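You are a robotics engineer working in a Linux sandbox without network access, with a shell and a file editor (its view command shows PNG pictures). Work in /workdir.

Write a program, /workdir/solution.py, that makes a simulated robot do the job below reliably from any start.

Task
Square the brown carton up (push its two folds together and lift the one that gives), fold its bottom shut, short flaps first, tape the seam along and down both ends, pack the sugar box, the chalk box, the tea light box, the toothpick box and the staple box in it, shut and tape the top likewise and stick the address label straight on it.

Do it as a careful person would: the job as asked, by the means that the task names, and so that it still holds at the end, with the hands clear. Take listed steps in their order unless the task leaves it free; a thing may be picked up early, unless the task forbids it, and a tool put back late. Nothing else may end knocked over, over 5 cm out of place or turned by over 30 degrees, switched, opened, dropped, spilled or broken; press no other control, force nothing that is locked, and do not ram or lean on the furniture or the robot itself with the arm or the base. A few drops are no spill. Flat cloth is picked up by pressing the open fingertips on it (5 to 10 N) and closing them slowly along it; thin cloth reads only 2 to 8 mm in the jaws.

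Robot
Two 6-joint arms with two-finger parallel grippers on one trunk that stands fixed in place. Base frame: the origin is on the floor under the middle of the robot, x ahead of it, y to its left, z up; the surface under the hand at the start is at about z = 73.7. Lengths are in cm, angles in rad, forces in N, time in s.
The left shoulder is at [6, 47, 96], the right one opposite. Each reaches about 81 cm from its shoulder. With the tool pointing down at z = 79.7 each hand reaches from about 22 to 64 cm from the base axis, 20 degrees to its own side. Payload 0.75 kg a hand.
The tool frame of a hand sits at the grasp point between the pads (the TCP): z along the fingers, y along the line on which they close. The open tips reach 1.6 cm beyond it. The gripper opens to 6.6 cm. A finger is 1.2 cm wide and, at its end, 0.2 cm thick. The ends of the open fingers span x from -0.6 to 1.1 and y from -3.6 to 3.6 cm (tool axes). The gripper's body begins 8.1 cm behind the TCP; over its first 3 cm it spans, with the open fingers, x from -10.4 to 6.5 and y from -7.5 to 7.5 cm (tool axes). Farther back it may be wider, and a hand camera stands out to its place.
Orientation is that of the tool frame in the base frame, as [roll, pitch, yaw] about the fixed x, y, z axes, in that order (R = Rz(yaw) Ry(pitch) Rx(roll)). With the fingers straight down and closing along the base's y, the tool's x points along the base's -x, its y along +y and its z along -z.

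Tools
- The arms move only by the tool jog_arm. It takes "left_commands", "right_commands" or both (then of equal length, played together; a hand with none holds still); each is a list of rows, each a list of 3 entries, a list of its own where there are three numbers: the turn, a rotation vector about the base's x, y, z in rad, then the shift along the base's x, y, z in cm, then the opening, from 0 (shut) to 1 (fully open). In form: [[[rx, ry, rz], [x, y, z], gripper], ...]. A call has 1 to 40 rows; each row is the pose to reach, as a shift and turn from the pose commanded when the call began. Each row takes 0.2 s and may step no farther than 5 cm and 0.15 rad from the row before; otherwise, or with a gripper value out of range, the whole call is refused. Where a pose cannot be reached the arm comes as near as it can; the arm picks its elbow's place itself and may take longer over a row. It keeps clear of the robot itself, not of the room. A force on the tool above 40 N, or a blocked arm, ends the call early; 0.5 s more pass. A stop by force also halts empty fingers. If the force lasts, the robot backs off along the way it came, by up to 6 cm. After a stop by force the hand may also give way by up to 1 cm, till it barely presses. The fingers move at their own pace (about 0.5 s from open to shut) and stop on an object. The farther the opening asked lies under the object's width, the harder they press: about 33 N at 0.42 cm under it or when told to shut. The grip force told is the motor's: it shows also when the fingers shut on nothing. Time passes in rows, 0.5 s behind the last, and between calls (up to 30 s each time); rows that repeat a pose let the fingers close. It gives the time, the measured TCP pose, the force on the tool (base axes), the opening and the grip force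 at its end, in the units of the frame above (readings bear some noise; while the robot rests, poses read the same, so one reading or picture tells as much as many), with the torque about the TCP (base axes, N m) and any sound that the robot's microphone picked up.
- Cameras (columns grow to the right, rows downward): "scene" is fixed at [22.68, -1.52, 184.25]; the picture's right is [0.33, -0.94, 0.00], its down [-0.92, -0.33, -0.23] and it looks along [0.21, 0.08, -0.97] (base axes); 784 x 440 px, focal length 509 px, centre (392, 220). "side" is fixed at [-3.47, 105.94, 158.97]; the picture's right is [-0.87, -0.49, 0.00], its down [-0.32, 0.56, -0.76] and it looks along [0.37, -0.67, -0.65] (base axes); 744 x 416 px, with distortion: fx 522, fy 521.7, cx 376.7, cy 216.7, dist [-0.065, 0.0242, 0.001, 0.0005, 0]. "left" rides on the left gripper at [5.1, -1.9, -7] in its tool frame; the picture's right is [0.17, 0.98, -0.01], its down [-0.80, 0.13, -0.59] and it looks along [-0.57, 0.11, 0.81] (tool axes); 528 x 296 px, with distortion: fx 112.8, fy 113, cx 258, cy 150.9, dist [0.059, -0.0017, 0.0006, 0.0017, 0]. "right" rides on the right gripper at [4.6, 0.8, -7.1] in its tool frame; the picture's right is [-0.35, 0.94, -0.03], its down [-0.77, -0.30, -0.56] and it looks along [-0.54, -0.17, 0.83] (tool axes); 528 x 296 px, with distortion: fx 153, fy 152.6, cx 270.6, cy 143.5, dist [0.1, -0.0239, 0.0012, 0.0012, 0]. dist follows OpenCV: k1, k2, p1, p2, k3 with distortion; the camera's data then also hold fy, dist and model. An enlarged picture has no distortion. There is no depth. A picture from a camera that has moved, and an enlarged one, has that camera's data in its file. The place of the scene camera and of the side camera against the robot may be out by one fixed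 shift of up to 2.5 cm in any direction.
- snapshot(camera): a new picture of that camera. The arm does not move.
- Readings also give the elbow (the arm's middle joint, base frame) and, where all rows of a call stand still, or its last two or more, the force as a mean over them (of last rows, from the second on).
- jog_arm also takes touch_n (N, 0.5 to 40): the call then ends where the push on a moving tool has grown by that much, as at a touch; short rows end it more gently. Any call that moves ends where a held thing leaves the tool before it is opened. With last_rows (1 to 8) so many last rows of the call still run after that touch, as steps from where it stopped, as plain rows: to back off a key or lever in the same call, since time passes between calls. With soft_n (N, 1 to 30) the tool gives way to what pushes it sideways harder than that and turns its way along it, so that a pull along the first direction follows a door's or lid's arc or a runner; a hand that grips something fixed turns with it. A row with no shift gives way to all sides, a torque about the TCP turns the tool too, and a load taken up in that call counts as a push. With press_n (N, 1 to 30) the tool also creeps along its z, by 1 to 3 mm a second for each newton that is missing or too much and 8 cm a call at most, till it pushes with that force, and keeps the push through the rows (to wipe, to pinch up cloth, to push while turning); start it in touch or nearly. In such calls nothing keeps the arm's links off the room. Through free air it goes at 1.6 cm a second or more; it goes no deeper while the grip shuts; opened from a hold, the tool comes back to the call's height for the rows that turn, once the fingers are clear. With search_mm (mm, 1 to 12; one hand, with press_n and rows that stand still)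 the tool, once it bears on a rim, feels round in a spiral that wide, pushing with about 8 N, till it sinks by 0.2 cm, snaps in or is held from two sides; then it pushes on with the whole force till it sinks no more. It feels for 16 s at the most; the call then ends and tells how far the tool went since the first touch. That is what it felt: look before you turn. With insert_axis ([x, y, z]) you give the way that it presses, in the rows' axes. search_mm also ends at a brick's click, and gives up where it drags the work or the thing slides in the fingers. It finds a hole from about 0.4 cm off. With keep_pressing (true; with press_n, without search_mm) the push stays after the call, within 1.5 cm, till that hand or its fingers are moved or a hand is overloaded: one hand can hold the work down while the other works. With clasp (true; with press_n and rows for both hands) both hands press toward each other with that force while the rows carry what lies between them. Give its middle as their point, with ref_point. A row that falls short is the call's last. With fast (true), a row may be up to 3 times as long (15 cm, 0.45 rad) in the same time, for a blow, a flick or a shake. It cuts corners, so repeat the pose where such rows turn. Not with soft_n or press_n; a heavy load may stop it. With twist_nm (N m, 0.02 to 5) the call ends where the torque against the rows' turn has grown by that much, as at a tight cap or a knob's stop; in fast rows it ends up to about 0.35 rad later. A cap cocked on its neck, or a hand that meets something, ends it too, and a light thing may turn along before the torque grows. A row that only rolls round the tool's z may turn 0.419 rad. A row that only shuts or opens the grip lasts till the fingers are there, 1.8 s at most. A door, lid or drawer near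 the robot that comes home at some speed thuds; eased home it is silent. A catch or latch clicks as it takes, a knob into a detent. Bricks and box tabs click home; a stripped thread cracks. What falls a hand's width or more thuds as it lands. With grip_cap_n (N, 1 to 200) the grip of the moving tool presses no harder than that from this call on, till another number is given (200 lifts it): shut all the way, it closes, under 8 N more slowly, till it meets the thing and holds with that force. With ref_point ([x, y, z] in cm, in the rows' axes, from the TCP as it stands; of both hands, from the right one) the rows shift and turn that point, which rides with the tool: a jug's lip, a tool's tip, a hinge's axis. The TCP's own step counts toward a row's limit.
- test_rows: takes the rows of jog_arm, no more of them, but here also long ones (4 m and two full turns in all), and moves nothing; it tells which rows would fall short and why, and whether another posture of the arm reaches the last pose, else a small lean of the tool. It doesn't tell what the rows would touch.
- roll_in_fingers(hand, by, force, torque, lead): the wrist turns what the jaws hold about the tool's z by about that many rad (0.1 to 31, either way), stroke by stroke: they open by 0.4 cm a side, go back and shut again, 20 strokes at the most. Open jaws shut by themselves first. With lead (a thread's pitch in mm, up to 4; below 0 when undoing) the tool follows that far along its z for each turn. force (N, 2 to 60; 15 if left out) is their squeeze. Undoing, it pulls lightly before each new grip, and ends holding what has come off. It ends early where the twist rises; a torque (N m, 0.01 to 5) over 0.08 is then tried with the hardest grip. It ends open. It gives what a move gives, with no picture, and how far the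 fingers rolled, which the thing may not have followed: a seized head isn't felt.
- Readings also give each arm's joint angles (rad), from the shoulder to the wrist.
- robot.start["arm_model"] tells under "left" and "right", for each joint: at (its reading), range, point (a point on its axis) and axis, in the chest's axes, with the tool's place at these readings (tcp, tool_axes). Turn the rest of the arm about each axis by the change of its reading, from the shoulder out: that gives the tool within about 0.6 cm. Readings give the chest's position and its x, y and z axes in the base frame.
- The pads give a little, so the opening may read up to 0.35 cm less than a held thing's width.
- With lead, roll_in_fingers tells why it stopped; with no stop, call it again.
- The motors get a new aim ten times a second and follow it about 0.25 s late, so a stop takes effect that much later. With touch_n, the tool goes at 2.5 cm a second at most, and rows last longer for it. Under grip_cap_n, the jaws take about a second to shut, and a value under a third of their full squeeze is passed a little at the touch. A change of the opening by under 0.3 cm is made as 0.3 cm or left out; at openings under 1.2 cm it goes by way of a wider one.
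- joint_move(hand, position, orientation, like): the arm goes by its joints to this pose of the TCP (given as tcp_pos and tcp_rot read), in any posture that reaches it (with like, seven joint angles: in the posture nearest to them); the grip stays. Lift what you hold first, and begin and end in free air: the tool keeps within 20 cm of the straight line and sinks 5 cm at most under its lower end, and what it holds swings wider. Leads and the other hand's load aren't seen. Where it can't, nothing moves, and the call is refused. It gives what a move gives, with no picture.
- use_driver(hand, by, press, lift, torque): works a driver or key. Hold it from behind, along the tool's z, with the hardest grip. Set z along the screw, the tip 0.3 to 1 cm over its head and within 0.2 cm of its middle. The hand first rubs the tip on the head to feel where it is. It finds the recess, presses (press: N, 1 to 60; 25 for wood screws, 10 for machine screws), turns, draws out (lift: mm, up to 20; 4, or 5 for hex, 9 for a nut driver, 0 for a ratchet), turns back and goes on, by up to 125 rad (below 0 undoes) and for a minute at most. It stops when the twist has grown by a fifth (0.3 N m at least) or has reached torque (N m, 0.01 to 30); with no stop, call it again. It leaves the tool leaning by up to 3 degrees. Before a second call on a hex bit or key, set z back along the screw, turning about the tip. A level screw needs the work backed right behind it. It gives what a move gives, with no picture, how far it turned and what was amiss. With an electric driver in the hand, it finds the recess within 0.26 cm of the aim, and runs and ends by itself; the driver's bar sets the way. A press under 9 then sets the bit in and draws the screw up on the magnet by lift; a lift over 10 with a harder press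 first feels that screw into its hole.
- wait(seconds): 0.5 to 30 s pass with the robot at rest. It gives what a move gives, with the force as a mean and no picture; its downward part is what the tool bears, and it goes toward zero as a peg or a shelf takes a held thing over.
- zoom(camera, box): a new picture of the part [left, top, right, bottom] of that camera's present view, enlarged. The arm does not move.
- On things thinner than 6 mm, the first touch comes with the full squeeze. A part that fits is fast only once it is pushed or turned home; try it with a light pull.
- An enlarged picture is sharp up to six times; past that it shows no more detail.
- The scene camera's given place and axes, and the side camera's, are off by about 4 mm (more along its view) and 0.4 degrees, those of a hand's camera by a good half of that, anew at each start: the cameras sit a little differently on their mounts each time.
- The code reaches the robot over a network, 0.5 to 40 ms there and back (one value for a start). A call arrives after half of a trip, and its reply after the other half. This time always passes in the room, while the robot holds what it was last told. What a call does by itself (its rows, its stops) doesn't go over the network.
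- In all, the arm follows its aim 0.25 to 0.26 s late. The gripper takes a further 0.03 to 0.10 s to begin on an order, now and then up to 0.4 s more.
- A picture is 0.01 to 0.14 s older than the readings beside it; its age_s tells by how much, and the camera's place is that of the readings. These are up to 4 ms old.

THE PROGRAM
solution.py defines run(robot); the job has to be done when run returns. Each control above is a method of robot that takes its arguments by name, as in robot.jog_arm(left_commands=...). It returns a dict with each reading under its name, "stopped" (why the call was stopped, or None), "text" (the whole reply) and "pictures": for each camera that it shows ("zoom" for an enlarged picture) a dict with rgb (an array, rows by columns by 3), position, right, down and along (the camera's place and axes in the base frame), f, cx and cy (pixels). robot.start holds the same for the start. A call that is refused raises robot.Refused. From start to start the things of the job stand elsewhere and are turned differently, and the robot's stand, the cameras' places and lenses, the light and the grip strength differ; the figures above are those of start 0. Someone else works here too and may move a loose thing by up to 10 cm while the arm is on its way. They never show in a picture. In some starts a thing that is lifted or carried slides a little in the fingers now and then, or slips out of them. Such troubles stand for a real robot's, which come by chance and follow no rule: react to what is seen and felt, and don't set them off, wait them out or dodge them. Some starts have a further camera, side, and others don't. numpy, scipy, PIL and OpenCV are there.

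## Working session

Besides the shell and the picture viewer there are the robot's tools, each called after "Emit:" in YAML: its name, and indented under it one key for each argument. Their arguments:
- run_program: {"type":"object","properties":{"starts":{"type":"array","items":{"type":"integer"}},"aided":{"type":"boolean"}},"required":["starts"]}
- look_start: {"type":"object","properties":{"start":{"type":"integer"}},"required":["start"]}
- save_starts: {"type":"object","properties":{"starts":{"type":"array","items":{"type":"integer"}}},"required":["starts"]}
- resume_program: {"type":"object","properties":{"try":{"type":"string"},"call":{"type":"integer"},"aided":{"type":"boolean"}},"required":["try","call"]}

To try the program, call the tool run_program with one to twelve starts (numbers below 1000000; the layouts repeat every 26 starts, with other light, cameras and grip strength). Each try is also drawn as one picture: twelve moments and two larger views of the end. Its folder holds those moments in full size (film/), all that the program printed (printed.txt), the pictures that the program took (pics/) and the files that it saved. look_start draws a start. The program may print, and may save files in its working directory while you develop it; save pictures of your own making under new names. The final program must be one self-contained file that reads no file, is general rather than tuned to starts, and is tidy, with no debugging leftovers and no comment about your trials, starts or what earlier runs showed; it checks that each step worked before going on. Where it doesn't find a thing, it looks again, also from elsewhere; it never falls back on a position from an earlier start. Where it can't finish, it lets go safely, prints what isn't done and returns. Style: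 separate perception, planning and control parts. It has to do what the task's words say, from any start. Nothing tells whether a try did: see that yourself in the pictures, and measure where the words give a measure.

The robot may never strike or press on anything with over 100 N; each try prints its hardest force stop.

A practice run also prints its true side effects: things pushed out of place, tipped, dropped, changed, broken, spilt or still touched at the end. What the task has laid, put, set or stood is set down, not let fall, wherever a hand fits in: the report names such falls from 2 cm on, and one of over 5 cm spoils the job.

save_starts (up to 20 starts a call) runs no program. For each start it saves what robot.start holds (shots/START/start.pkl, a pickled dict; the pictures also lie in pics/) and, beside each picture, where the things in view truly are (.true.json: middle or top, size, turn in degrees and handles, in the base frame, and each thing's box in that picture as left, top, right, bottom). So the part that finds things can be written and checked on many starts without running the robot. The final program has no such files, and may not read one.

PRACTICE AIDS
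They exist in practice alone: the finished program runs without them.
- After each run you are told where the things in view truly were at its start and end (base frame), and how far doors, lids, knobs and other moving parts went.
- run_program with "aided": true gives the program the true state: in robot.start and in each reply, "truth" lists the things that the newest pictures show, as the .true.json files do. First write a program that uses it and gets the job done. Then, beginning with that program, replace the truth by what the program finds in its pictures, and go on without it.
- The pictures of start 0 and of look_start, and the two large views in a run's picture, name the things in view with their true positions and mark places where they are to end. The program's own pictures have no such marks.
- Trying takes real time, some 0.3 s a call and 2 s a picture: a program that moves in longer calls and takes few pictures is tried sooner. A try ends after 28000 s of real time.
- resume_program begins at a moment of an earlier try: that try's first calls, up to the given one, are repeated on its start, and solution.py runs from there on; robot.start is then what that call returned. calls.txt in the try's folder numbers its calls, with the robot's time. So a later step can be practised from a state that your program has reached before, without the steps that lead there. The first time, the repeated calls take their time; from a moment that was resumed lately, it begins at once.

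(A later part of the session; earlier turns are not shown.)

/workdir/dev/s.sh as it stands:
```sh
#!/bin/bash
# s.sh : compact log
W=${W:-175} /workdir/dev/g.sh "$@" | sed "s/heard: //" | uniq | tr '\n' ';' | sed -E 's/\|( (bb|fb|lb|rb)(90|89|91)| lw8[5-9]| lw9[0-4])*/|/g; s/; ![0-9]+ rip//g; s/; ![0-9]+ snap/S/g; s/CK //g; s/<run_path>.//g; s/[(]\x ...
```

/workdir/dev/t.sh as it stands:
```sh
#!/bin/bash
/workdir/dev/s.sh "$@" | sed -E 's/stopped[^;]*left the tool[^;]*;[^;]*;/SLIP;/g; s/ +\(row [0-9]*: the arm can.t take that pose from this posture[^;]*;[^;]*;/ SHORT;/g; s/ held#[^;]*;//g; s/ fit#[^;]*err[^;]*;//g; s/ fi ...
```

Emit:
run_program:
  starts: [1052,1055,1063,1064,1065,1066,1067,1068,1069,1070,1071,1072]
  aided: true

```text
start 1052: the program ran to its end; ended at 1610 s after 723 calls; force stops 0; side effects: none; picture: runs/160_start1052/film.png
truly, at the start (base frame, cm): brown carton middle [35.1, 17.1, 73.2], turned -79.0 degrees; sugar box middle [29.8, 56.0, 74.8], turned -147.0 degrees; brown carton inside top [30.7, 16.2, 80.9], turned -79.0 degrees; chalk box middle [54.5, 22.0, 74.1], turned 103.0 degrees; tea light box middle [43.4, 36.7, 74.7], turned -80.0 degrees; toothpick box middle [51.1, 37.8, 74.7], turned 133.0 degrees; staple box middle [42.9, 48.6, 74.3], turned 112.0 degrees; address label middle [45.9, -31.3, 80.5], turned -82.0 degrees; brown carton back bottom flap middle [29.3, 0.7, 74.1], turned to 0.0 degrees (shut 90.0, open 0.0); brown carton back wall middle [38.0, 2.4, 74.1], turned to 178.0 degrees (shut 90.0, open 0.0); brown carton front bottom flap middle [26.3, 15.4, 73.2], turned to 0.0 degrees (shut 90.0, open 0.0); brown carton back top flap middle [46.7, 4.1, 74.1], turned to 0.0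 degrees (shut 90.0, open 0.0); brown carton left bottom flap middle [26.1, 18.4, 73.9], turned to 0.0 degrees (shut 90.0, open 0.0); brown carton left wall middle [34.5, 20.1, 73.9], turned to 2.0 degrees (shut 90.0, open 0.0); red tape gun middle [44.3, -17.6, 75.9], turned 22.0 degrees; brown carton front top flap middle [43.8, 18.8, 73.2], turned to 0.0 degrees (shut 90.0, open 0.0)
truly, at the end (base frame, cm): brown carton middle [46.5, 16.3, 78.3], turned -41.0 degrees; sugar box middle [40.7, 9.8, 75.2], turned 51.0 degrees; brown carton inside top [41.4, 10.5, 73.8], turned -41.0 degrees; chalk box middle [41.0, 10.0, 78.1], turned 50.0 degrees; tea light box middle [46.2, 5.4, 75.4], turned -126.0 degrees; toothpick box middle [34.6, 15.0, 75.5], turned 49.0 degrees; staple box middle [42.7, 11.8, 80.5], turned 49.0 degrees; address label middle [39.8, 8.1, 83.5], turned 49.0 degrees
truly, parts that move: brown carton back bottom flap turns from 90 (shut) to 0 (open) degrees: 0 at the start, -0.1 to 90.3 on the way, 90 at the end; brown carton back wall turns from 90 (shut) to 0 (open) degrees: 178 at the start, 45 to 178 on the way, 90.1 at the end; brown carton front bottom flap turns from 90 (shut) to 0 (open) degrees: 0 at the start, -0.1 to 90.3 on the way, 90 at the end; brown carton back top flap turns from 90 (shut) to 0 (open) degrees: 0 at the start, -100 to 90.3 on the way, 90.3 at the end; brown carton left bottom flap turns from 90 (shut) to 0 (open) degrees: 0 at the start, -14.6 to 129.1 on the way, 89.7 at the end; brown carton left wall turns from 90 (shut) to 0 (open) degrees: 2 at the start, 2 to 135 on the way, 89.9 at the end; brown carton front top flap turns from 90 (shut) to 0 (open) degrees: 0 at the start, -5 to 90.3 on the way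, 90.2 at the end; brown carton left top flap turns from 90 (shut) to 0 (open) degrees: 0 at the start, -14.9 to 126.3 on the way, 89.9 at the end

start 1055: the program ran to its end; ended at 471 s after 190 calls; force stops 0; side effects: tape gun on the floor; picture: runs/160_start1055/film.png
truly, at the start (base frame, cm): brown carton middle [43.0, 25.5, 73.3], turned -85.0 degrees; sugar box middle [26.9, 59.3, 74.9], turned -95.0 degrees; brown carton inside top [38.6, 25.1, 81.0], turned -85.0 degrees; chalk box middle [51.5, 45.1, 74.2], turned -98.0 degrees; tea light box middle [28.4, 46.0, 74.8], turned -94.0 degrees; toothpick box middle [37.6, 54.4, 74.8], turned -74.0 degrees; staple box middle [24.7, 34.6, 74.4], turned 108.0 degrees; address label middle [44.2, -26.7, 80.7], turned -90.0 degrees; brown carton back bottom flap middle [35.5, 9.8, 74.2], turned to 0.0 degrees (shut 90.0, open 0.0); brown carton back wall middle [44.3, 10.6, 74.2], turned to 178.0 degrees (shut 90.0, open 0.0); brown carton front bottom flap middle [34.2, 24.7, 73.3], turned to 0.0 degrees (shut 90.0, open 0.0); brown carton left bottom flap middle [34.3, 27.8, 74.0], turned to 0.0 degrees (shut 90.0, open 0.0); red tape gun middle [49.5, -9.5, 76.0], turned 9.0 degrees; brown carton back top flap middle [53.2, 11.3, 74.2], turned to 0.0 degrees (shut 90.0, open 0.0); brown carton left wall middle [42.8, 28.5, 74.0], turned to 2.0 degrees (shut 90.0, open 0.0); brown carton left top flap middle [51.2, 29.2, 74.0], turned to 0.0 degrees (shut 90.0, open 0.0)
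truly, at the end (base frame, cm): brown carton middle [43.3, 24.0, 73.3], turned -85.0 degrees; sugar box middle [26.9, 59.3, 74.9], turned -95.0 degrees; brown carton inside top [38.8, 23.7, 81.0], turned -85.0 degrees; chalk box middle [51.5, 45.1, 74.2], turned -98.0 degrees; tea light box middle [28.4, 46.0, 74.8], turned -94.0 degrees; toothpick box middle [37.6, 54.4, 74.8], turned -74.0 degrees; staple box middle [24.7, 34.6, 74.4], turned 108.0 degrees; address label middle [44.2, -26.7, 80.7], turned -90.0 degrees
truly, parts that move: brown carton back bottom flap turns from 90 (shut) to 0 (open) degrees: 0 at the start, 0 to 0 on the way, 0 at the end; brown carton back wall turns from 90 (shut) to 0 (open) degrees: 178 at the start, 178 to 178 on the way, 178 at the end; brown carton front bottom flap turns from 90 (shut) to 0 (open) degrees: 0 at the start, 0 to 0 on the way, 0 at the end; brown carton left bottom flap turns from 90 (shut) to 0 (open) degrees: 0 at the start, 0 to 0 on the way, 0 at the end; brown carton back top flap turns from 90 (shut) to 0 (open) degrees: 0 at the start, 0 to 0 on the way, 0 at the end; brown carton left wall turns from 90 (shut) to 0 (open) degrees: 2 at the start, 2 to 2 on the way, 2 at the end; brown carton left top flap turns from 90 (shut) to 0 (open) degrees: 0 at the start, 0 to 0 on the way, 0 at the end; brown carton front top flap turns from 90 (shut) to 0 (open) degrees: 0 at the start, 0 to 0 on the way, 0 at the end

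start 1063: the program ran to its end; ended at 1660 s after 764 calls; force stops 0; side effects: none; picture: runs/160_start1063/film.png
truly, at the start (base frame, cm): brown carton middle [44.0, 7.4, 75.1], turned -69.0 degrees; sugar box middle [55.6, 34.8, 76.7], turned 20.0 degrees; brown carton inside top [39.9, 5.9, 82.8], turned -69.0 degrees; chalk box middle [59.1, 49.5, 76.0], turned 96.0 degrees; tea light box middle [39.8, 33.7, 76.6], turned 124.0 degrees; toothpick box middle [38.2, 43.9, 76.6], turned -155.0 degrees; staple box middle [43.6, 24.2, 76.2], turned 49.0 degrees; address label middle [64.6, -41.0, 82.4], turned -41.0 degrees; brown carton left bottom flap middle [35.0, 7.3, 75.7], turned to 0.0 degrees (shut 90.0, open 0.0); brown carton front bottom flap middle [35.7, 4.3, 75.1], turned to 0.0 degrees (shut 90.0, open 0.0); brown carton back bottom flap middle [41.0, -9.7, 76.0], turned to 0.0 degrees (shut 90.0, open 0.0); brown carton left wall middle [43.0, 10.3, 75.7], turned to 2.0 degrees (shut 90.0, open 0.0); brown carton back wall middle [49.3, -6.6, 76.0], turned to 178.0 degrees (shut 90.0, open 0.0); brown carton left top flap middle [50.9, 13.3, 75.7], turned to 0.0 degrees (shut 90.0, open 0.0); brown carton right wall middle [50.4, -9.4, 75.3], turned to 2.0 degrees (shut 90.0, open 0.0); brown carton front top flap middle [52.4, 10.6, 75.1], turned to 0.0 degrees (shut 90.0, open 0.0)
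truly, at the end (base frame, cm): brown carton middle [47.5, 11.1, 80.1], turned -40.0 degrees; sugar box middle [42.2, 4.3, 77.1], turned -129.0 degrees; brown carton inside top [42.6, 5.2, 75.7], turned -40.0 degrees; chalk box middle [42.2, 4.6, 80.0], turned 50.0 degrees; tea light box middle [47.5, 0.3, 77.3], turned 52.0 degrees; toothpick box middle [36.4, 9.9, 77.3], turned 52.0 degrees; staple box middle [43.7, 6.4, 82.4], turned -129.0 degrees; address label middle [41.0, 2.4, 85.4], turned 50.0 degrees
truly, parts that move: brown carton left bottom flap turns from 90 (shut) to 0 (open) degrees: 0 at the start, -12.5 to 124 on the way, 89.7 at the end; brown carton front bottom flap turns from 90 (shut) to 0 (open) degrees: 0 at the start, 0 to 90.3 on the way, 90 at the end; brown carton back bottom flap turns from 90 (shut) to 0 (open) degrees: 0 at the start, -0.9 to 90.3 on the way, 90 at the end; brown carton left wall turns from 90 (shut) to 0 (open) degrees: 2 at the start, 2 to 135 on the way, 88.3 at the end; brown carton back wall turns from 90 (shut) to 0 (open) degrees: 178 at the start, 45 to 178 on the way, 91.7 at the end; brown carton left top flap turns from 90 (shut) to 0 (open) degrees: 0 at the start, -13.2 to 124.7 on the way, 90 at the end; brown carton right wall turns from 90 (shut) to 0 (open) degrees: 2 at the start, 2 to 135 on the way, 88.3 at the end; brown carton front top flap turns from 90 (shut) to 0 (open) degrees: 0 at the start, -4.7 to 90.3 on the way, 90.2 at the end

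start 1064: the program ran to its end; ended at 1694 s after 813 calls; force stops 0; side effects: none; picture: runs/160_start1064/film.png
truly, at the start (base frame, cm): brown carton middle [43.5, 6.8, 73.8], turned -85.0 degrees; sugar box middle [49.6, 48.1, 75.4], turned 167.0 degrees; brown carton inside top [39.1, 6.4, 81.5], turned -85.0 degrees; chalk box middle [64.7, 32.5, 74.7], turned -83.0 degrees; tea light box middle [49.2, 26.4, 75.3], turned -92.0 degrees; toothpick box middle [61.9, 15.2, 75.3], turned -70.0 degrees; staple box middle [39.0, 33.7, 74.9], turned -55.0 degrees; address label middle [41.2, -45.7, 81.1], turned -127.0 degrees; brown carton back bottom flap middle [36.0, -8.9, 74.7], turned to 0.0 degrees (shut 90.0, open 0.0); brown carton front bottom flap middle [34.7, 6.0, 73.8], turned to 0.0 degrees (shut 90.0, open 0.0); brown carton left bottom flap middle [34.8, 9.0, 74.4], turned to 0.0 degrees (shut 90.0, open 0.0); brown carton left wall middle [43.3, 9.8, 74.4], turned to 2.0 degrees (shut 90.0, open 0.0); brown carton back wall middle [44.8, -8.2, 74.7], turned to 178.0 degrees (shut 90.0, open 0.0); brown carton left top flap middle [51.7, 10.5, 74.4], turned to 0.0 degrees (shut 90.0, open 0.0); brown carton front top flap middle [52.4, 7.5, 73.8], turned to 0.0 degrees (shut 90.0, open 0.0); brown carton back top flap middle [53.7, -7.4, 74.7], turned to 0.0 degrees (shut 90.0, open 0.0)
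truly, at the end (base frame, cm): brown carton middle [45.6, 11.1, 78.9], turned -35.0 degrees; sugar box middle [40.1, 3.8, 75.8], turned 54.0 degrees; brown carton inside top [41.2, 4.8, 74.4], turned -35.0 degrees; chalk box middle [40.5, 4.1, 78.7], turned -125.0 degrees; tea light box middle [46.0, -0.5, 76.0], turned -124.0 degrees; toothpick box middle [33.8, 8.7, 76.0], turned -127.0 degrees; staple box middle [42.0, 6.1, 81.1], turned -124.0 degrees; address label middle [39.5, 2.3, 84.1], turned 54.0 degrees
truly, parts that move: brown carton back bottom flap turns from 90 (shut) to 0 (open) degrees: 0 at the start, -0.6 to 90.3 on the way, 90 at the end; brown carton front bottom flap turns from 90 (shut) to 0 (open) degrees: 0 at the start, -0.4 to 90.3 on the way, 90 at the end; brown carton left bottom flap turns from 90 (shut) to 0 (open) degrees: 0 at the start, -13.6 to 126.5 on the way, 89.7 at the end; brown carton left wall turns from 90 (shut) to 0 (open) degrees: 2 at the start, 2 to 135 on the way, 91.6 at the end; brown carton back wall turns from 90 (shut) to 0 (open) degrees: 178 at the start, 45 to 178 on the way, 88.4 at the end; brown carton left top flap turns from 90 (shut) to 0 (open) degrees: 0 at the start, -13.3 to 127.4 on the way, 90 at the end; brown carton front top flap turns from 90 (shut) to 0 (open) degrees: 0 at the start, -5.2 to 90.3 on the way, 90.2 at the end; brown carton back top flap turns from 90 (shut) to 0 (open) degrees: 0 at the start, -98.2 to 90.3 on the way, 90.3 at the end

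start 1065: the program ran to its end; ended at 1566 s after 719 calls; force stops 0; side effects: none; picture: runs/160_start1065/film.png
truly, at the start (base frame, cm): brown carton middle [38.2, 11.3, 73.9], turned -86.0 degrees; sugar box middle [29.0, 32.9, 75.6], turned 89.0 degrees; brown carton inside top [33.7, 11.0, 81.6], turned -86.0 degrees; chalk box middle [41.4, 45.3, 74.9], turned -132.0 degrees; tea light box middle [42.6, 28.1, 75.5], turned -57.0 degrees; toothpick box middle [51.9, 40.7, 75.5], turned 73.0 degrees; staple box middle [55.2, 30.1, 75.1], turned -160.0 degrees; address label middle [55.3, -39.1, 81.3], turned -81.0 degrees; brown carton back bottom flap middle [30.2, -4.2, 74.9], turned to 0.0 degrees (shut 90.0, open 0.0); brown carton front bottom flap middle [29.3, 10.8, 73.9], turned to 0.0 degrees (shut 90.0, open 0.0); brown carton back wall middle [39.1, -3.7, 74.9], turned to 178.0 degrees (shut 90.0, open 0.0); brown carton left bottom flap middle [29.5, 13.8, 74.6], turned to 0.0 degrees (shut 90.0, open 0.0); brown carton left wall middle [38.0, 14.3, 74.6], turned to 2.0 degrees (shut 90.0, open 0.0); brown carton back top flap middle [48.0, -3.1, 74.9], turned to 0.0 degrees (shut 90.0, open 0.0); brown carton front top flap middle [47.0, 11.9, 73.9], turned to 0.0 degrees (shut 90.0, open 0.0); brown carton left top flap middle [46.5, 14.8, 74.6], turned to 0.0 degrees (shut 90.0, open 0.0)
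truly, at the end (base frame, cm): brown carton middle [46.3, 11.0, 79.0], turned -41.0 degrees; sugar box middle [40.8, 4.9, 75.9], turned 50.0 degrees; brown carton inside top [41.3, 5.3, 74.5], turned -41.0 degrees; chalk box middle [41.0, 5.2, 78.8], turned 49.0 degrees; tea light box middle [46.0, 0.8, 76.2], turned -122.0 degrees; toothpick box middle [34.5, 10.0, 76.2], turned -132.0 degrees; staple box middle [42.3, 6.7, 81.2], turned 51.0 degrees; address label middle [39.3, 2.8, 84.3], turned 50.0 degrees
truly, parts that move: brown carton back bottom flap turns from 90 (shut) to 0 (open) degrees: 0 at the start, -0.9 to 90.3 on the way, 90 at the end; brown carton front bottom flap turns from 90 (shut) to 0 (open) degrees: 0 at the start, -0.1 to 90.3 on the way, 90 at the end; brown carton back wall turns from 90 (shut) to 0 (open) degrees: 178 at the start, 45 to 178 on the way, 89.3 at the end; brown carton left bottom flap turns from 90 (shut) to 0 (open) degrees: 0 at the start, -15.1 to 126.6 on the way, 89.7 at the end; brown carton left wall turns from 90 (shut) to 0 (open) degrees: 2 at the start, 2 to 135 on the way, 90.7 at the end; brown carton back top flap turns from 90 (shut) to 0 (open) degrees: 0 at the start, -96.6 to 90.3 on the way, 90.3 at the end; brown carton front top flap turns from 90 (shut) to 0 (open) degrees: 0 at the start, -5.5 to 90.3 on the way, 90.2 at the end; brown carton left top flap turns from 90 (shut) to 0 (open) degrees: 0 at the start, -12.8 to 125.6 on the way, 90 at the end

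start 1066: the program ran to its end; ended at 1547 s after 718 calls; force stops 0; side effects: none; picture: runs/160_start1066/film.png
truly, at the start (base frame, cm): brown carton middle [38.5, 12.1, 74.7], turned -75.0 degrees; sugar box middle [33.9, 26.1, 76.3], turned 23.0 degrees; brown carton inside top [34.2, 10.9, 82.4], turned -75.0 degrees; chalk box middle [33.9, 38.5, 75.6], turned -164.0 degrees; tea light box middle [56.4, 30.6, 76.2], turned -141.0 degrees; toothpick box middle [51.7, 38.8, 76.2], turned 162.0 degrees; staple box middle [33.5, 50.5, 75.8], turned -70.0 degrees; address label middle [51.0, -40.3, 82.0], turned -72.0 degrees; brown carton back bottom flap middle [33.8, -4.7, 75.6], turned to 0.0 degrees (shut 90.0, open 0.0); brown carton back wall middle [42.3, -2.4, 75.6], turned to 178.0 degrees (shut 90.0, open 0.0); brown carton front bottom flap middle [29.9, 9.8, 74.7], turned to 0.0 degrees (shut 90.0, open 0.0); brown carton left bottom flap middle [29.5, 12.8, 75.4], turned to 0.0 degrees (shut 90.0, open 0.0); brown carton back top flap middle [50.9, -0.1, 75.6], turned to 0.0 degrees (shut 90.0, open 0.0); brown carton left wall middle [37.7, 15.0, 75.4], turned to 2.0 degrees (shut 90.0, open 0.0); brown carton front top flap middle [47.1, 14.3, 74.7], turned to 0.0 degrees (shut 90.0, open 0.0); brown carton left top flap middle [45.9, 17.2, 75.4], turned to 0.0 degrees (shut 90.0, open 0.0)
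truly, at the end (base frame, cm): brown carton middle [44.8, 11.0, 79.8], turned -38.0 degrees; sugar box middle [39.2, 4.3, 76.7], turned 53.0 degrees; brown carton inside top [40.1, 4.9, 75.3], turned -38.0 degrees; chalk box middle [39.4, 4.7, 79.6], turned 53.0 degrees; tea light box middle [44.9, 0.4, 76.9], turned 55.0 degrees; toothpick box middle [33.6, 9.0, 77.0], turned 55.0 degrees; staple box middle [40.8, 6.3, 82.0], turned -127.0 degrees; address label middle [38.3, 2.4, 85.0], turned 53.0 degrees
truly, parts that move: brown carton back bottom flap turns from 90 (shut) to 0 (open) degrees: 0 at the start, -0.2 to 90.3 on the way, 90 at the end; brown carton back wall turns from 90 (shut) to 0 (open) degrees: 178 at the start, 45 to 178 on the way, 90 at the end; brown carton front bottom flap turns from 90 (shut) to 0 (open) degrees: 0 at the start, 0 to 90.3 on the way, 90 at the end; brown carton left bottom flap turns from 90 (shut) to 0 (open) degrees: 0 at the start, -14.8 to 123.8 on the way, 89.7 at the end; brown carton back top flap turns from 90 (shut) to 0 (open) degrees: 0 at the start, -99.2 to 90.3 on the way, 90.3 at the end; brown carton left wall turns from 90 (shut) to 0 (open) degrees: 2 at the start, 2 to 135 on the way, 90 at the end; brown carton front top flap turns from 90 (shut) to 0 (open) degrees: 0 at the start, -4.8 to 90.3 on the way, 90.2 at the end; brown carton left top flap turns from 90 (shut) to 0 (open) degrees: 0 at the start, -13.8 to 125.3 on the way, 90 at the end

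start 1067: the program ran to its end; ended at 1582 s after 735 calls; force stops 0; side effects: none; picture: runs/160_start1067/film.png
truly, at the start (base frame, cm): brown carton middle [51.0, 4.7, 73.3], turned -98.0 degrees; sugar box middle [59.7, 37.8, 74.9], turned -50.0 degrees; brown carton inside top [46.6, 5.4, 81.0], turned -98.0 degrees; chalk box middle [66.9, 24.2, 74.2], turned 158.0 degrees; tea light box middle [41.1, 29.9, 74.8], turned -44.0 degrees; toothpick box middle [55.5, 28.8, 74.8], turned -165.0 degrees; staple box middle [42.6, 40.6, 74.4], turned -72.0 degrees; address label middle [42.8, -44.6, 80.7], turned -98.0 degrees; brown carton back bottom flap middle [40.1, -8.8, 74.2], turned to 0.0 degrees (shut 90.0, open 0.0); brown carton back wall middle [48.9, -10.1, 74.2], turned to 178.0 degrees (shut 90.0, open 0.0); brown carton front bottom flap middle [42.2, 6.0, 73.3], turned to 0.0 degrees (shut 90.0, open 0.0); brown carton left bottom flap middle [43.1, 8.9, 74.0], turned to 0.0 degrees (shut 90.0, open 0.0); red tape gun middle [46.0, -30.0, 76.0], turned -14.0 degrees; brown carton back top flap middle [57.7, -11.4, 74.2], turned to 0.0 degrees (shut 90.0, open 0.0); brown carton left wall middle [51.5, 7.7, 74.0], turned to 2.0 degrees (shut 90.0, open 0.0); brown carton front top flap middle [59.8, 3.5, 73.3], turned to 0.0 degrees (shut 90.0, open 0.0)
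truly, at the end (base frame, cm): brown carton middle [45.6, 10.3, 78.4], turned -37.0 degrees; sugar box middle [40.4, 3.8, 75.3], turned -126.0 degrees; brown carton inside top [41.0, 4.2, 73.9], turned -37.0 degrees; chalk box middle [40.8, 3.9, 78.2], turned 54.0 degrees; tea light box middle [46.5, -0.7, 75.6], turned -122.0 degrees; toothpick box middle [33.7, 7.9, 75.6], turned 52.0 degrees; staple box middle [42.1, 5.7, 80.6], turned -127.0 degrees; address label middle [38.9, 1.8, 83.6], turned 53.0 degrees
truly, parts that move: brown carton back bottom flap turns from 90 (shut) to 0 (open) degrees: 0 at the start, 0 to 90.3 on the way, 90 at the end; brown carton back wall turns from 90 (shut) to 0 (open) degrees: 178 at the start, 45 to 178 on the way, 90.1 at the end; brown carton front bottom flap turns from 90 (shut) to 0 (open) degrees: 0 at the start, 0 to 90.3 on the way, 90 at the end; brown carton left bottom flap turns from 90 (shut) to 0 (open) degrees: 0 at the start, -12.8 to 126.1 on the way, 89.7 at the end; brown carton back top flap turns from 90 (shut) to 0 (open) degrees: 0 at the start, -98.2 to 90.3 on the way, 90.3 at the end; brown carton left wall turns from 90 (shut) to 0 (open) degrees: 2 at the start, 2 to 135 on the way, 89.9 at the end; brown carton front top flap turns from 90 (shut) to 0 (open) degrees: 0 at the start, -4.8 to 90.3 on the way, 90.2 at the end; brown carton left top flap turns from 90 (shut) to 0 (open) degrees: 0 at the start, -12.7 to 125.4 on the way, 90 at the end

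start 1068: the program ran to its end; ended at 1560 s after 740 calls; force stops 0; side effects: none; picture: runs/160_start1068/film.png
truly, at the start (base frame, cm): brown carton middle [44.3, 7.9, 73.4], turned -78.0 degrees; sugar box middle [57.4, 22.7, 75.0], turned -29.0 degrees; brown carton inside top [40.0, 6.9, 81.0], turned -78.0 degrees; chalk box middle [67.9, 23.0, 74.3], turned 72.0 degrees; tea light box middle [55.3, 46.7, 74.9], turned 65.0 degrees; toothpick box middle [37.2, 26.1, 74.9], turned -104.0 degrees; staple box middle [46.7, 38.3, 74.5], turned -4.0 degrees; address label middle [43.2, -46.7, 80.7], turned -93.0 degrees; brown carton back bottom flap middle [38.8, -8.7, 74.3], turned to 0.0 degrees (shut 90.0, open 0.0); brown carton front bottom flap middle [35.7, 6.0, 73.4], turned to 0.0 degrees (shut 90.0, open 0.0); brown carton left bottom flap middle [35.4, 9.0, 74.0], turned to 0.0 degrees (shut 90.0, open 0.0); brown carton back wall middle [47.5, -6.8, 74.3], turned to 178.0 degrees (shut 90.0, open 0.0); brown carton left wall middle [43.7, 10.8, 74.0], turned to 2.0 degrees (shut 90.0, open 0.0); brown carton left top flap middle [52.0, 12.6, 74.0], turned to 0.0 degrees (shut 90.0, open 0.0); red tape gun middle [40.2, -26.6, 76.1], turned 31.0 degrees; brown carton front top flap middle [53.0, 9.7, 73.4], turned to 0.0 degrees (shut 90.0, open 0.0)
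truly, at the end (base frame, cm): brown carton middle [45.6, 10.6, 78.4], turned -35.0 degrees; sugar box middle [39.9, 3.0, 75.3], turned -125.0 degrees; brown carton inside top [41.1, 4.4, 74.0], turned -35.0 degrees; chalk box middle [40.4, 3.1, 78.2], turned 54.0 degrees; tea light box middle [45.3, -0.6, 75.6], turned -130.0 degrees; toothpick box middle [33.9, 8.2, 75.6], turned -126.0 degrees; staple box middle [41.7, 5.2, 80.6], turned -125.0 degrees; address label middle [39.3, 1.8, 83.7], turned 55.0 degrees
truly, parts that move: brown carton back bottom flap turns from 90 (shut) to 0 (open) degrees: 0 at the start, -0.3 to 90.3 on the way, 90 at the end; brown carton front bottom flap turns from 90 (shut) to 0 (open) degrees: 0 at the start, -0.4 to 90.3 on the way, 90 at the end; brown carton left bottom flap turns from 90 (shut) to 0 (open) degrees: 0 at the start, -14 to 126.7 on the way, 89.7 at the end; brown carton back wall turns from 90 (shut) to 0 (open) degrees: 178 at the start, 45 to 178 on the way, 89.9 at the end; brown carton left wall turns from 90 (shut) to 0 (open) degrees: 2 at the start, 2 to 135 on the way, 90.1 at the end; brown carton left top flap turns from 90 (shut) to 0 (open) degrees: 0 at the start, -12.5 to 124.5 on the way, 90 at the end; brown carton front top flap turns from 90 (shut) to 0 (open) degrees: 0 at the start, -5.6 to 90.3 on the way, 90.2 at the end; brown carton back top flap turns from 90 (shut) to 0 (open) degrees: 0 at the start, -97 to 90.3 on the way, 90.3 at the end

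start 1069: the program ran to its end; ended at 1695 s after 807 calls; force stops 0; side effects: none; picture: runs/160_start1069/film.png
truly, at the start (base frame, cm): brown carton middle [39.0, 9.3, 75.1], turned -56.0 degrees; sugar box middle [34.4, 45.6, 76.8], turned -15.0 degrees; brown carton inside top [35.3, 6.8, 82.8], turned -56.0 degrees; chalk box middle [34.4, 27.1, 76.1], turned -79.0 degrees; tea light box middle [50.9, 36.8, 76.7], turned -113.0 degrees; toothpick box middle [47.9, 48.5, 76.7], turned -28.0 degrees; staple box middle [62.4, 36.9, 76.3], turned -117.0 degrees; address label middle [58.9, -36.9, 82.5], turned -78.0 degrees; brown carton back bottom flap middle [40.0, -8.1, 76.1], turned to 0.0 degrees (shut 90.0, open 0.0); brown carton front bottom flap middle [31.6, 4.4, 75.1], turned to 0.0 degrees (shut 90.0, open 0.0); brown carton left bottom flap middle [30.3, 7.1, 75.8], turned to 0.0 degrees (shut 90.0, open 0.0); brown carton back wall middle [47.4, -3.1, 76.1], turned to 178.0 degrees (shut 90.0, open 0.0); brown carton left wall middle [37.3, 11.8, 75.8], turned to 2.0 degrees (shut 90.0, open 0.0); brown carton back top flap middle [54.7, 1.9, 76.1], turned to 0.0 degrees (shut 90.0, open 0.0); brown carton front top flap middle [46.4, 14.3, 75.1], turned to 0.0 degrees (shut 90.0, open 0.0); brown carton left top flap middle [44.3, 16.6, 75.8], turned to 0.0 degrees (shut 90.0, open 0.0)
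truly, at the end (base frame, cm): brown carton middle [46.3, 10.1, 80.2], turned -37.0 degrees; sugar box middle [40.9, 3.3, 77.1], turned -126.0 degrees; brown carton inside top [41.7, 4.0, 75.7], turned -37.0 degrees; chalk box middle [41.0, 3.6, 80.0], turned -126.0 degrees; tea light box middle [46.5, -1.0, 77.4], turned 46.0 degrees; toothpick box middle [35.3, 8.2, 77.4], turned -125.0 degrees; staple box middle [42.4, 5.3, 82.4], turned 55.0 degrees; address label middle [39.3, 1.8, 85.5], turned 55.0 degrees
truly, parts that move: brown carton back bottom flap turns from 90 (shut) to 0 (open) degrees: 0 at the start, -1.4 to 90.3 on the way, 90 at the end; brown carton front bottom flap turns from 90 (shut) to 0 (open) degrees: 0 at the start, 0 to 90.3 on the way, 90 at the end; brown carton left bottom flap turns from 90 (shut) to 0 (open) degrees: 0 at the start, -13.5 to 128.6 on the way, 89.7 at the end; brown carton back wall turns from 90 (shut) to 0 (open) degrees: 178 at the start, 45 to 178 on the way, 88.2 at the end; brown carton left wall turns from 90 (shut) to 0 (open) degrees: 2 at the start, 2 to 135 on the way, 91.8 at the end; brown carton back top flap turns from 90 (shut) to 0 (open) degrees: 0 at the start, -102.2 to 90.3 on the way, 90.3 at the end; brown carton front top flap turns from 90 (shut) to 0 (open) degrees: 0 at the start, -4.7 to 90.3 on the way, 90.2 at the end; brown carton left top flap turns from 90 (shut) to 0 (open) degrees: 0 at the start, -12.6 to 125.6 on the way, 90 at the end

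start 1070: the program ran to its end; ended at 1588 s after 778 calls; force stops 0; side effects: none; picture: runs/160_start1070/film.png
truly, at the start (base frame, cm): brown carton middle [43.5, 4.4, 73.8], turned -100.0 degrees; sugar box middle [64.3, 37.9, 75.5], turned -1.0 degrees; brown carton inside top [39.1, 5.2, 81.5], turned -100.0 degrees; chalk box middle [62.9, 22.5, 74.8], turned -129.0 degrees; tea light box middle [39.7, 29.6, 75.4], turned 106.0 degrees; toothpick box middle [40.5, 40.8, 75.4], turned -96.0 degrees; staple box middle [51.6, 25.9, 75.0], turned -62.0 degrees; address label middle [29.9, -43.3, 81.2], turned -126.0 degrees; brown carton back bottom flap middle [32.2, -8.9, 74.7], turned to 0.0 degrees (shut 90.0, open 0.0); brown carton back wall middle [41.0, -10.3, 74.7], turned to 178.0 degrees (shut 90.0, open 0.0); brown carton front bottom flap middle [34.7, 5.9, 73.8], turned to 0.0 degrees (shut 90.0, open 0.0); brown carton left bottom flap middle [35.6, 8.8, 74.5], turned to 0.0 degrees (shut 90.0, open 0.0); brown carton left wall middle [44.0, 7.4, 74.5], turned to 2.0 degrees (shut 90.0, open 0.0); brown carton back top flap middle [49.8, -11.8, 74.7], turned to 0.0 degrees (shut 90.0, open 0.0); brown carton front top flap middle [52.3, 3.0, 73.8], turned to 0.0 degrees (shut 90.0, open 0.0); brown carton left top flap middle [52.4, 6.0, 74.5], turned to 0.0 degrees (shut 90.0, open 0.0)
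truly, at the end (base frame, cm): brown carton middle [45.4, 10.8, 78.9], turned -39.0 degrees; sugar box middle [39.9, 4.1, 75.8], turned -128.0 degrees; brown carton inside top [40.6, 4.8, 74.4], turned -39.0 degrees; chalk box middle [40.5, 4.6, 78.7], turned 52.0 degrees; tea light box middle [45.3, 0.5, 76.1], turned 51.0 degrees; toothpick box middle [33.7, 9.2, 76.1], turned -130.0 degrees; staple box middle [41.6, 6.2, 81.1], turned -127.0 degrees; address label middle [38.8, 2.5, 84.1], turned 50.0 degrees
truly, parts that move: brown carton back bottom flap turns from 90 (shut) to 0 (open) degrees: 0 at the start, -0.2 to 90.3 on the way, 90 at the end; brown carton back wall turns from 90 (shut) to 0 (open) degrees: 178 at the start, 45 to 178 on the way, 89.9 at the end; brown carton front bottom flap turns from 90 (shut) to 0 (open) degrees: 0 at the start, 0 to 90.3 on the way, 90 at the end; brown carton left bottom flap turns from 90 (shut) to 0 (open) degrees: 0 at the start, -14.3 to 130 on the way, 89.7 at the end; brown carton left wall turns from 90 (shut) to 0 (open) degrees: 2 at the start, 2 to 135 on the way, 90.1 at the end; brown carton back top flap turns from 90 (shut) to 0 (open) degrees: 0 at the start, -99.1 to 90.3 on the way, 90.3 at the end; brown carton front top flap turns from 90 (shut) to 0 (open) degrees: 0 at the start, -4.5 to 90.3 on the way, 90.2 at the end; brown carton left top flap turns from 90 (shut) to 0 (open) degrees: 0 at the start, -13.1 to 126.1 on the way, 90 at the end

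start 1071: the program ran to its end; ended at 1526 s after 725 calls; force stops 0; side effects: none; picture: runs/160_start1071/film.png
truly, at the start (base frame, cm): brown carton middle [44.4, 4.8, 73.6], turned -79.0 degrees; sugar box middle [37.7, 21.6, 75.3], turned -52.0 degrees; brown carton inside top [40.0, 4.0, 81.3], turned -79.0 degrees; chalk box middle [61.8, 30.2, 74.6], turned -99.0 degrees; tea light box middle [37.8, 37.2, 75.2], turned -15.0 degrees; toothpick box middle [54.6, 28.4, 75.2], turned 81.0 degrees; staple box middle [59.2, 14.1, 74.8], turned 117.0 degrees; address label middle [37.5, -52.3, 81.0], turned -117.0 degrees; brown carton back bottom flap middle [38.5, -11.5, 74.6], turned to 0.0 degrees (shut 90.0, open 0.0); brown carton front bottom flap middle [35.7, 3.2, 73.6], turned to 0.0 degrees (shut 90.0, open 0.0); brown carton left bottom flap middle [35.5, 6.2, 74.3], turned to 0.0 degrees (shut 90.0, open 0.0); brown carton back wall middle [47.2, -9.9, 74.6], turned to 178.0 degrees (shut 90.0, open 0.0); brown carton left wall middle [43.9, 7.8, 74.3], turned to 2.0 degrees (shut 90.0, open 0.0); brown carton left top flap middle [52.2, 9.4, 74.3], turned to 0.0 degrees (shut 90.0, open 0.0); brown carton back top flap middle [55.9, -8.2, 74.6], turned to 0.0 degrees (shut 90.0, open 0.0); brown carton front top flap middle [53.1, 6.5, 73.6], turned to 0.0 degrees (shut 90.0, open 0.0)
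truly, at the end (base frame, cm): brown carton middle [45.1, 9.5, 78.7], turned -36.0 degrees; sugar box middle [39.7, 2.8, 75.6], turned -126.0 degrees; brown carton inside top [40.5, 3.3, 74.2], turned -36.0 degrees; chalk box middle [39.7, 3.1, 78.5], turned -126.0 degrees; tea light box middle [45.4, -1.2, 75.9], turned -124.0 degrees; toothpick box middle [33.7, 7.3, 75.9], turned 54.0 degrees; staple box middle [40.8, 4.4, 80.9], turned 54.0 degrees; address label middle [39.1, 0.2, 84.0], turned 57.0 degrees
truly, parts that move: brown carton back bottom flap turns from 90 (shut) to 0 (open) degrees: 0 at the start, -0.1 to 90.3 on the way, 90 at the end; brown carton front bottom flap turns from 90 (shut) to 0 (open) degrees: 0 at the start, 0 to 90.3 on the way, 90 at the end; brown carton left bottom flap turns from 90 (shut) to 0 (open) degrees: 0 at the start, -13.9 to 128.3 on the way, 89.7 at the end; brown carton back wall turns from 90 (shut) to 0 (open) degrees: 178 at the start, 45 to 178 on the way, 90.1 at the end; brown carton left wall turns from 90 (shut) to 0 (open) degrees: 2 at the start, 2 to 135 on the way, 89.9 at the end; brown carton left top flap turns from 90 (shut) to 0 (open) degrees: 0 at the start, -13.1 to 125.6 on the way, 90 at the end; brown carton back top flap turns from 90 (shut) to 0 (open) degrees: 0 at the start, -97.6 to 90.3 on the way, 90.3 at the end; brown carton front top flap turns from 90 (shut) to 0 (open) degrees: 0 at the start, -5.5 to 90.3 on the way, 90.2 at the end

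start 1072: the program ran to its end; ended at 1556 s after 826 calls; force stops 0; side effects: none; picture: runs/160_start1072/film.png
truly, at the start (base frame, cm): sugar box middle [65.6, 18.5, 76.7], turned 86.0 degrees; brown carton inside top [37.9, 2.0, 82.7], turned -91.0 degrees; chalk box middle [45.2, 41.3, 76.0], turned 118.0 degrees; tea light box middle [56.1, 33.4, 76.6], turned -40.0 degrees; toothpick box middle [41.2, 26.0, 76.6], turned 14.0 degrees; staple box middle [51.0, 24.2, 76.2], turned 71.0 degrees; address label middle [47.7, -47.8, 82.4], turned -105.0 degrees; brown carton back bottom flap middle [33.1, -12.8, 76.0], turned to 0.0 degrees (shut 90.0, open 0.0); brown carton front bottom flap middle [33.4, 2.1, 75.1], turned to 0.0 degrees (shut 90.0, open 0.0); brown carton left bottom flap middle [33.9, 5.1, 75.7], turned to 0.0 degrees (shut 90.0, open 0.0); brown carton back wall middle [41.9, -13.1, 76.0], turned to 178.0 degrees (shut 90.0, open 0.0); brown carton left wall middle [42.4, 4.9, 75.7], turned to 2.0 degrees (shut 90.0, open 0.0); brown carton back top flap middle [50.8, -13.3, 76.0], turned to 0.0 degrees (shut 90.0, open 0.0); brown carton left top flap middle [50.9, 4.7, 75.7], turned to 0.0 degrees (shut 90.0, open 0.0); brown carton front top flap middle [51.2, 1.7, 75.1], turned to 0.0 degrees (shut 90.0, open 0.0)
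truly, at the end (base frame, cm): brown carton middle [45.5, 11.1, 80.1], turned -40.0 degrees; sugar box middle [40.1, 4.6, 77.0], turned 50.0 degrees; brown carton inside top [40.5, 5.2, 75.7], turned -40.0 degrees; chalk box middle [40.5, 4.9, 79.9], turned 51.0 degrees; tea light box middle [44.8, 0.1, 77.3], turned -130.0 degrees; toothpick box middle [34.4, 10.0, 77.3], turned -129.0 degrees; staple box middle [41.2, 6.0, 82.3], turned 50.0 degrees; address label middle [39.1, 2.8, 85.4], turned 49.0 degrees
truly, parts that move: brown carton back bottom flap turns from 90 (shut) to 0 (open) degrees: 0 at the start, 0 to 90.3 on the way, 90 at the end; brown carton front bottom flap turns from 90 (shut) to 0 (open) degrees: 0 at the start, 0 to 90.3 on the way, 90 at the end; brown carton left bottom flap turns from 90 (shut) to 0 (open) degrees: 0 at the start, -13 to 128.7 on the way, 89.7 at the end; brown carton back wall turns from 90 (shut) to 0 (open) degrees: 178 at the start, 45 to 178 on the way, 91.2 at the end; brown carton left wall turns from 90 (shut) to 0 (open) degrees: 2 at the start, 2 to 135 on the way, 88.8 at the end; brown carton back top flap turns from 90 (shut) to 0 (open) degrees: 0 at the start, -97.4 to 90.3 on the way, 90.3 at the end; brown carton left top flap turns from 90 (shut) to 0 (open) degrees: 0 at the start, -12.8 to 126 on the way, 90 at the end; brown carton front top flap turns from 90 (shut) to 0 (open) degrees: 0 at the start, -4.7 to 90.3 on the way, 90.2 at the end
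```

```bash
cd /workdir; dev/t.sh | cut -c1-420; cat src/52_job_tape.py
```

```text
runs/160_start1052;65;116;179;266;457;508;621;673;710;label [-2.7 -0.8 5.2] 0.0 [83.5, 83.6]
runs/160_start1055;70;again: there is no free place for the tape gun.; !112 thud, thud;w 32.4;again: a fingertip went over its fold.;again: the tape gun is nowhere to be seen.;FAIL [steps square_up persist flatten survey seek first] Halt: the tape gun is nowhere to
runs/160_start1063;65;146;209;297;494;556;672;724;751;label [-3.9 -0.2 5.2] 0.0 [85.4, 85.4]
runs/160_start1064;67;117;180; !199 SLIP;again;312; !506 SLIP;again;575;626;726;780;800;label [-3.4 0.5 5.1] -1.0 [84.1, 84.1]
runs/160_start1065;65;138;201;287;489;540;636;689;706;label [-2.6 -0.7 5] 1.0 [84.2, 84.3]
runs/160_start1066;64;110;173;267;469;520; !601 right hand SHORT;622;676;705;label [-3.6 0.3 5.3] 1.0 [85.0, 85.1]
runs/160_start1067;65;132;195;284;501;552;651;704;722;label [-3.1 0.3 4.9] 0.0 [83.6, 83.7]
runs/160_start1068;65;143;206;294;MOVED#340 toothpick box [36.4 32.9 74.9] [36.2 29 74.9];MOVED#341 toothpick box [36.2 29 74.9] [35.9 25.3 74.9];MOVED#449 chalk box [67.9 23 74.3] [60.4 25.7 74.3];510;561;658;710;727;label [-3.7 0.5 4.9] 0.0 [83.6, 83.7]
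runs/160_start1069;72;143;217;309;535;597;712;767;792;label [-3.3 -0.4 5.2] 2.0 [85.4, 85.5]
runs/160_start1070;70;128;191;283;MOVED#447 chalk box [62.9 22.5 74.8] [60.9 21.7 74.8];MOVED#448 chalk box [60.9 21.7 74.8] [54.2 19 74.8];530;581;683;737;763;label [-2.9 -0.3 5.2] -1.0 [84.1, 84.2]
runs/160_start1071;66;112;[33 85 41 85] ;175;262;487;538;639;691;712;label [-3.7 -0.6 5.2] 3.0 [83.9, 84.0]
runs/160_start1072;76;139;202;297;MOVED#440 sugar box [65.6 18.5 76.7] [58.6 19.9 76.7];562;613;724;780;809;label [-2.6 -0.6 5.3] -1.0 [85.3, 85.4];

    # Handling the tape gun

    def holds_gun(self):
        return 1.6 < self.arms.opening("right") < 3.1

    def hold_gun(self, grip):
        """Notes the tool's pose in the frame of the gun that it holds."""
        self.gun_hold = grip
        self.arms.burden["right"], self.arms.contact["right"] = gun_burden(grip), apply(inv(grip), ROLLER)

    def slide_gun(self, goals):
        """Slides the lying gun to the first of the goals to which its way is free, with another grip after each failure.

        False if there is no such way, or if sliding keeps failing and the gun can be lifted instead.
        """
        arms, work = self.arms, self.work
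        paths = list(islice((path for goal in islice(goals, 20) for path in gun_slides(work, goal)), self.failed_slides + 1))
        if not paths or self.failed_slides > 1 and free_to_lift(work, work.gun, 0.2, LIFTING_TORQUE):
            self.failed_slides = 0
            return False
        path, arms.gap["right"] = paths[-1], GUN_GAP
        self.failed_slides += 1
        self.travel(right=path)
        arms.settle("right")
        check(arms.descend("right", raised(path[1], 0.8), 4), "the fingers came down on the tape gun")
        arms.bear("right", 12, 0.7 + max(0, arms.overshoot("right")[2]))
        arms.go("right", gap=0, hold=4, grip_cap_n=15)
        check(self.holds_gun(), "the fingers missed the tape gun")
        arms.go("right", [raised(T, arms.aim["right"][2, 3] - path[1][2, 3]) for T in path[1:-1]], speed=5, turn=15)
        arms.go("right", gap=GUN_GAP, hold=2)
        arms.go("right", path[-1], grip_cap_n=200)
        self.failed_slides = 0
        return True

    def free_gun(self):
        """Slides the gun to where it can be lifted, if it lies hemmed in or too far off. True if it was slid."""
        work = self.work
        return not free_to_lift(work, work.gun, 0.2, LIFTING_TORQUE) and self.slide_gun(gun_spots(work, work.gun))

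    def reach_for_gun(self):
        """Brings the right fingers down beside the gun's handle. Returns the path that lifts the gun, or None if it lies elsewhere."""
        arms, work = self.arms, self.work
        self.locate_gun()
        if self.free_gun():
            return None
        path = gun_lift(work, work.gun) or gun_lift(work, work.gun, HOLDING_TORQUE)
        check(path, "the tape gun is out of reach")
        arms.gap["right"] = GUN_GAP
        self.travel(right=[backed(path[0], 8), *path])
        arms.settle("right")
        seen = fit_lying_gun(self.sight.from_hand("right"), work.gun)
        if seen is None or apart(seen, work.gun) > 2:
            return None
        path = [pose((apply(seen, GUN_GRIP) - apply(work.gun, GUN_GRIP)) / 2) @ T for T in path]
        if arms.descend("right", [backed(path[0], 6), backed(path[0], 1.8)], 6):
            return path
        arms.go("right", backed(path[0], 8))
        return None

    def lift_gun(self):
        arms = self.arms
        path = first(filter(None, (self.reach_for_gun() for _ in range(5))), "the tape gun is not where it was seen")
        arms.go("right", path[0], speed=6)
        arms.go("right", gap=0, hold=4, grip_cap_n=15)
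        check(self.holds_gun(), "the tape gun's handle was missed")
        path = inward_lift(self.work, self.work.gun, path)
        self.work.gun, self.gun_seat = None, TAPING_HOLD
        self.hold_gun(TAPING_HOLD)
        arms.go("right", path[1:], speed=8)
        check(self.holds_gun(), "the tape gun has slipped out")

    def take_gun(self):
        """Lifts the tape gun and lets it swing in the fingers till it hangs across them."""
        self.lift_gun()
        self.travel(right=[aloft(25, 20)], load=dangling_load(self.arms.aim["right"]))
        self.travel(right=[aloft(25, 90), aloft(25, 140)])
        self.arms.go("right", aloft(25, 137), hold=3)
        self.arms.go("right", hold=2, grip_cap_n=200)

    def held_gun(self):
        return self.arms.pose("right") @ inv(self.gun_hold)

    def roller(self):
        return apply(inv(self.carton) @ self.held_gun(), ROLLER)

    def see_held_gun(self):
        """Finds how the gun sits in the fingers now."""
        check(self.holds_gun(), "the tape gun has slipped out")
        hold = fit_held_gun(self.sight.look(moved(self.held_gun(), GUN_BLOCKS)), self.arms.pose("right"), self.gun_seat)
        if hold is not None:
            self.hold_gun(hold)

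    def lay_gun(self, room):
        """Lays the gun that hangs from the fingers on the table, near its home but outside some room."""
        spot = first(gun_spots(self.work, self.gun_home, room), "there is no free place for the tape gun")
        arms, path = self.arms, gun_lift(self.work, spot)[::-1]
        self.hold_gun(gun_grip(25))
        self.travel(right=path, load=gun_load(self.gun_hold) + dangling_load(arms.aim["right"]))
        arms.go("right", path[1], speed=8)
        arms.burden["right"], arms.contact["right"] = (0.0, TIP), TIP
        with suppress(Halt):
            arms.go("right", [path[2], raised(path[3], 0.4)], speed=6, grip_cap_n=12)
        if arms.overshoot("right")[2] > 0.8:
            arms.go("right", raised(arms.pose("right"), 0.3), speed=4)
        self.work.gun, self.gun_hold = spot, None
        arms.go("right", gap=GUN_GAP, hold=3)
        arms.go("right", backed(arms.aim["right"], 8), grip_cap_n=200)
        self.park()

    def move_gun(self, room=()):
        self.lift_gun()
        self.lay_gun(room)

    def put_gun(self, room=()):
        self.travel(right=[aloft(25, 90)])
        self.travel(right=[aloft(25, 20)])
        self.lay_gun(room)

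    # Taping

    def taping(self, *points):
        return [self.carton @ gun @ self.gun_hold for gun in rolled(*points)]

    def roll(self, *points, push=0 * Z, speed=8):
        """Moves the gun through the points. True if tape was heard to come off the roll."""
        self.arms.go("right", self.taping(*points), push=self.carton[:3, :3] @ push, speed=speed, turn=20)
        return "rip" in self.arms.heard()

    def stick(self, points, inward, force, spare=0):
        """Feeds the roller in till it bears and the tape takes, and rolls it through the points.

        So many last points are spare, for when no tape has run till then. Returns the point where the roller ends.
        """
        def pressed(point):
            return np.add(point, [*(depth * inward[1:]), 0, 0])

        arms, way = self.arms, self.carton[:3, :3] @ inward
        depth, taken, heard = -0.7, False, []
        while True:
            check(depth < 3, "the tape gun's roller found no hold")
            taken |= self.roll(pressed(points[0]), push=force * inward, speed=3) or arms.force("right") @ way < -9
            slack = arms.overshoot("right") @ way
            depth += max(0.3, slack)
            if slack < (0.3 if taken else -1.2):
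                break
        needed = len(points) - spare - 2
        for start, end in zip(points, points[1:]):
            heard.append(self.roll(pressed(start), pressed(end), push=1.1 * force * inward, speed=2.5))
            depth += np.clip(arms.overshoot("right") @ way, 0, 0.7) + 0.3 * (not heard[-1])
            if len(heard) > needed and sum(heard) >= needed:
                return end
        raise Halt("the tape did not stick")

    def roll_along(self, start, end):
        self.roll((start, ON_LID + 0.8, 10, 0), speed=3)
        self.stick([(y, ON_LID, 10, 0) for y in np.linspace(start, end, 4)], -Z, 8)

    def press_lid(self, aside):
        self.arms.go("left", [lid_hold(self.carton, up, aside) for up in (3, 0)], push=0 * Z, speed=8)
        self.arms.go("left", push=-18 * Z)
        self.arms.bear("left", 15)

    def tape_first_half(self):
        """Holds the long flaps shut while it tapes up the first end and along to the middle of the seam."""
        self.see_carton(FOLDED)
        arms, carton, leg = self.arms, self.carton, first_leg(self.work, self.carton, self.gun_hold, 1.0, HOLDING_TORQUE)
        check(leg, "the tape gun has no room at the carton's first end")
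        above, (down, away) = (-17, 14, -35, leg[0][3]), seam_hold(carton)
        arms.gap["left"] = FULL_OPENING
        self.travel(left=down + away, right=self.taping(above, leg[0]))
        arms.go("left", down[2], push=-8 * Z, speed=6)
        arms.go("left", down[3], push=-18 * Z, speed=3)
        self.roll(above, np.add(leg[0], [-2.5, 3, 0, 0]))
        self.see_carton(SHUT)
        check(abs(apply(inv(self.carton), arms.tip("left"))[0]) < 2.8, "the fingers do not hold both long flaps")
        self.see_held_gun()
        check(travel_time(self.gun_hold, TAPING_HOLD, 2.2, 20) < 1, "the tape gun has slid in the fingers")
        self.gun_seat = pose(self.gun_hold[:3, 3], TAPING_HOLD[:3, :3])
        self.roll(np.add(leg[0], [-1.5, 0.3, 0, 0]))
        top = self.stick(leg + [np.add(leg[-1], [0, up, -2.5 * up, 0]) for up in (1, 2, 3)], Y, 5, 3)
        self.roll(np.add(top, [-0.8, -0.5, 0, 0]), speed=3)
        self.roll(np.add(top, [-0.8, 0, 0, 0]), (-ON_WALL - 0.5, 7, -30, 0), (-8.5, ON_LID + 1.2, 10, 0))
        self.see_held_gun()
        self.roll_along(-8.5, -0.5)
        self.roll((self.roller()[1], ON_LID + 1.8, 10, 0))
        arms.go("left", away[0], push=0 * Z, speed=6)
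        with suppress(FellShort):
            arms.go("left", away[-1])

    def tape_second_half(self):
        """Brings the carton to where the gun reaches its second end, tapes on and down that end, and tears the tape off."""
        arms, middle = self.arms, self.roller()[1] + 1
        self.travel(left=[self.carton @ wall_push(7, 14), self.carton @ wall_push(0), lid_hold(self.carton, 0)])
        for _ in range(3):
            goal = finishing_place(self.work, self.carton, self.gun_hold, at_a_pinch=True)
            if goal is not None:
                self.push_carton(goal)
            leg = last_leg(self.work, self.carton, self.gun_hold, 0.2 if goal is None else 0.8, HOLDING_TORQUE)
            if leg or goal is None:
                break
        check(leg, "the carton could not be pushed into the tape gun's reach")
        self.press_lid(5.8)
        self.roll_along(middle, 9.8)
        arms.go("left", lid_hold(self.carton, 2), push=0 * Z, speed=6)
        arms.shift("left", self.carton[:3, :3] @ [3, -4, 1])
        self.roll(*leg[:3])
        self.press_lid(2)
        self.see_held_gun()
        self.roll(leg[2])
        self.stick([*np.linspace(*leg[3:], 3), np.add(leg[-1], [0, -0.6, 0, 0])], -Y, 5, 1)
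        with suppress(FellShort):
            self.roll(np.add(leg[-1], [1, 0.6, 0, 0]), speed=4)
        arms.go("left", lid_hold(self.carton, 2, 2), push=0 * Z, speed=6)
        arms.go("left", lid_hold(self.carton, 20, 12))
        self.park("left")
        arms.go("right", tearing_off(arms.aim["right"], self.carton), speed=8)
        arms.draw_in("right")

    def tape_seam(self):
        self.see_carton(FOLDED)
        for _ in range(3):
            start = first(starting_places(self.work, self.carton), "there is no place where the carton can be taped")
            if start is self.carton:
                break
            self.slide_carton(start, FOLDED)
        self.take_gun()
        self.tape_first_half()
        self.tape_second_half()

    def stow_gun(self, room):
        if self.holds_gun():
            self.travel(right=[aloft(25, 90)])
            self.see_carton(SHUT)
            self.put_gun(room())

    def tape(self, room):
        """Tapes the seam and lays the gun down, outside the room that the next step needs."""
        for _ in range(2):
            self.persist(self.tape_seam, tries=CARRYING_TRIES)
            self.persist(lambda: self.stow_gun(room), self.locate_gun)
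            self.see_carton(SHUT)
            if tape_contrast(self.sight.look(self.work.carton), self.carton) > 0.06:
                return
        raise Halt("no tape shows on the seam")
```

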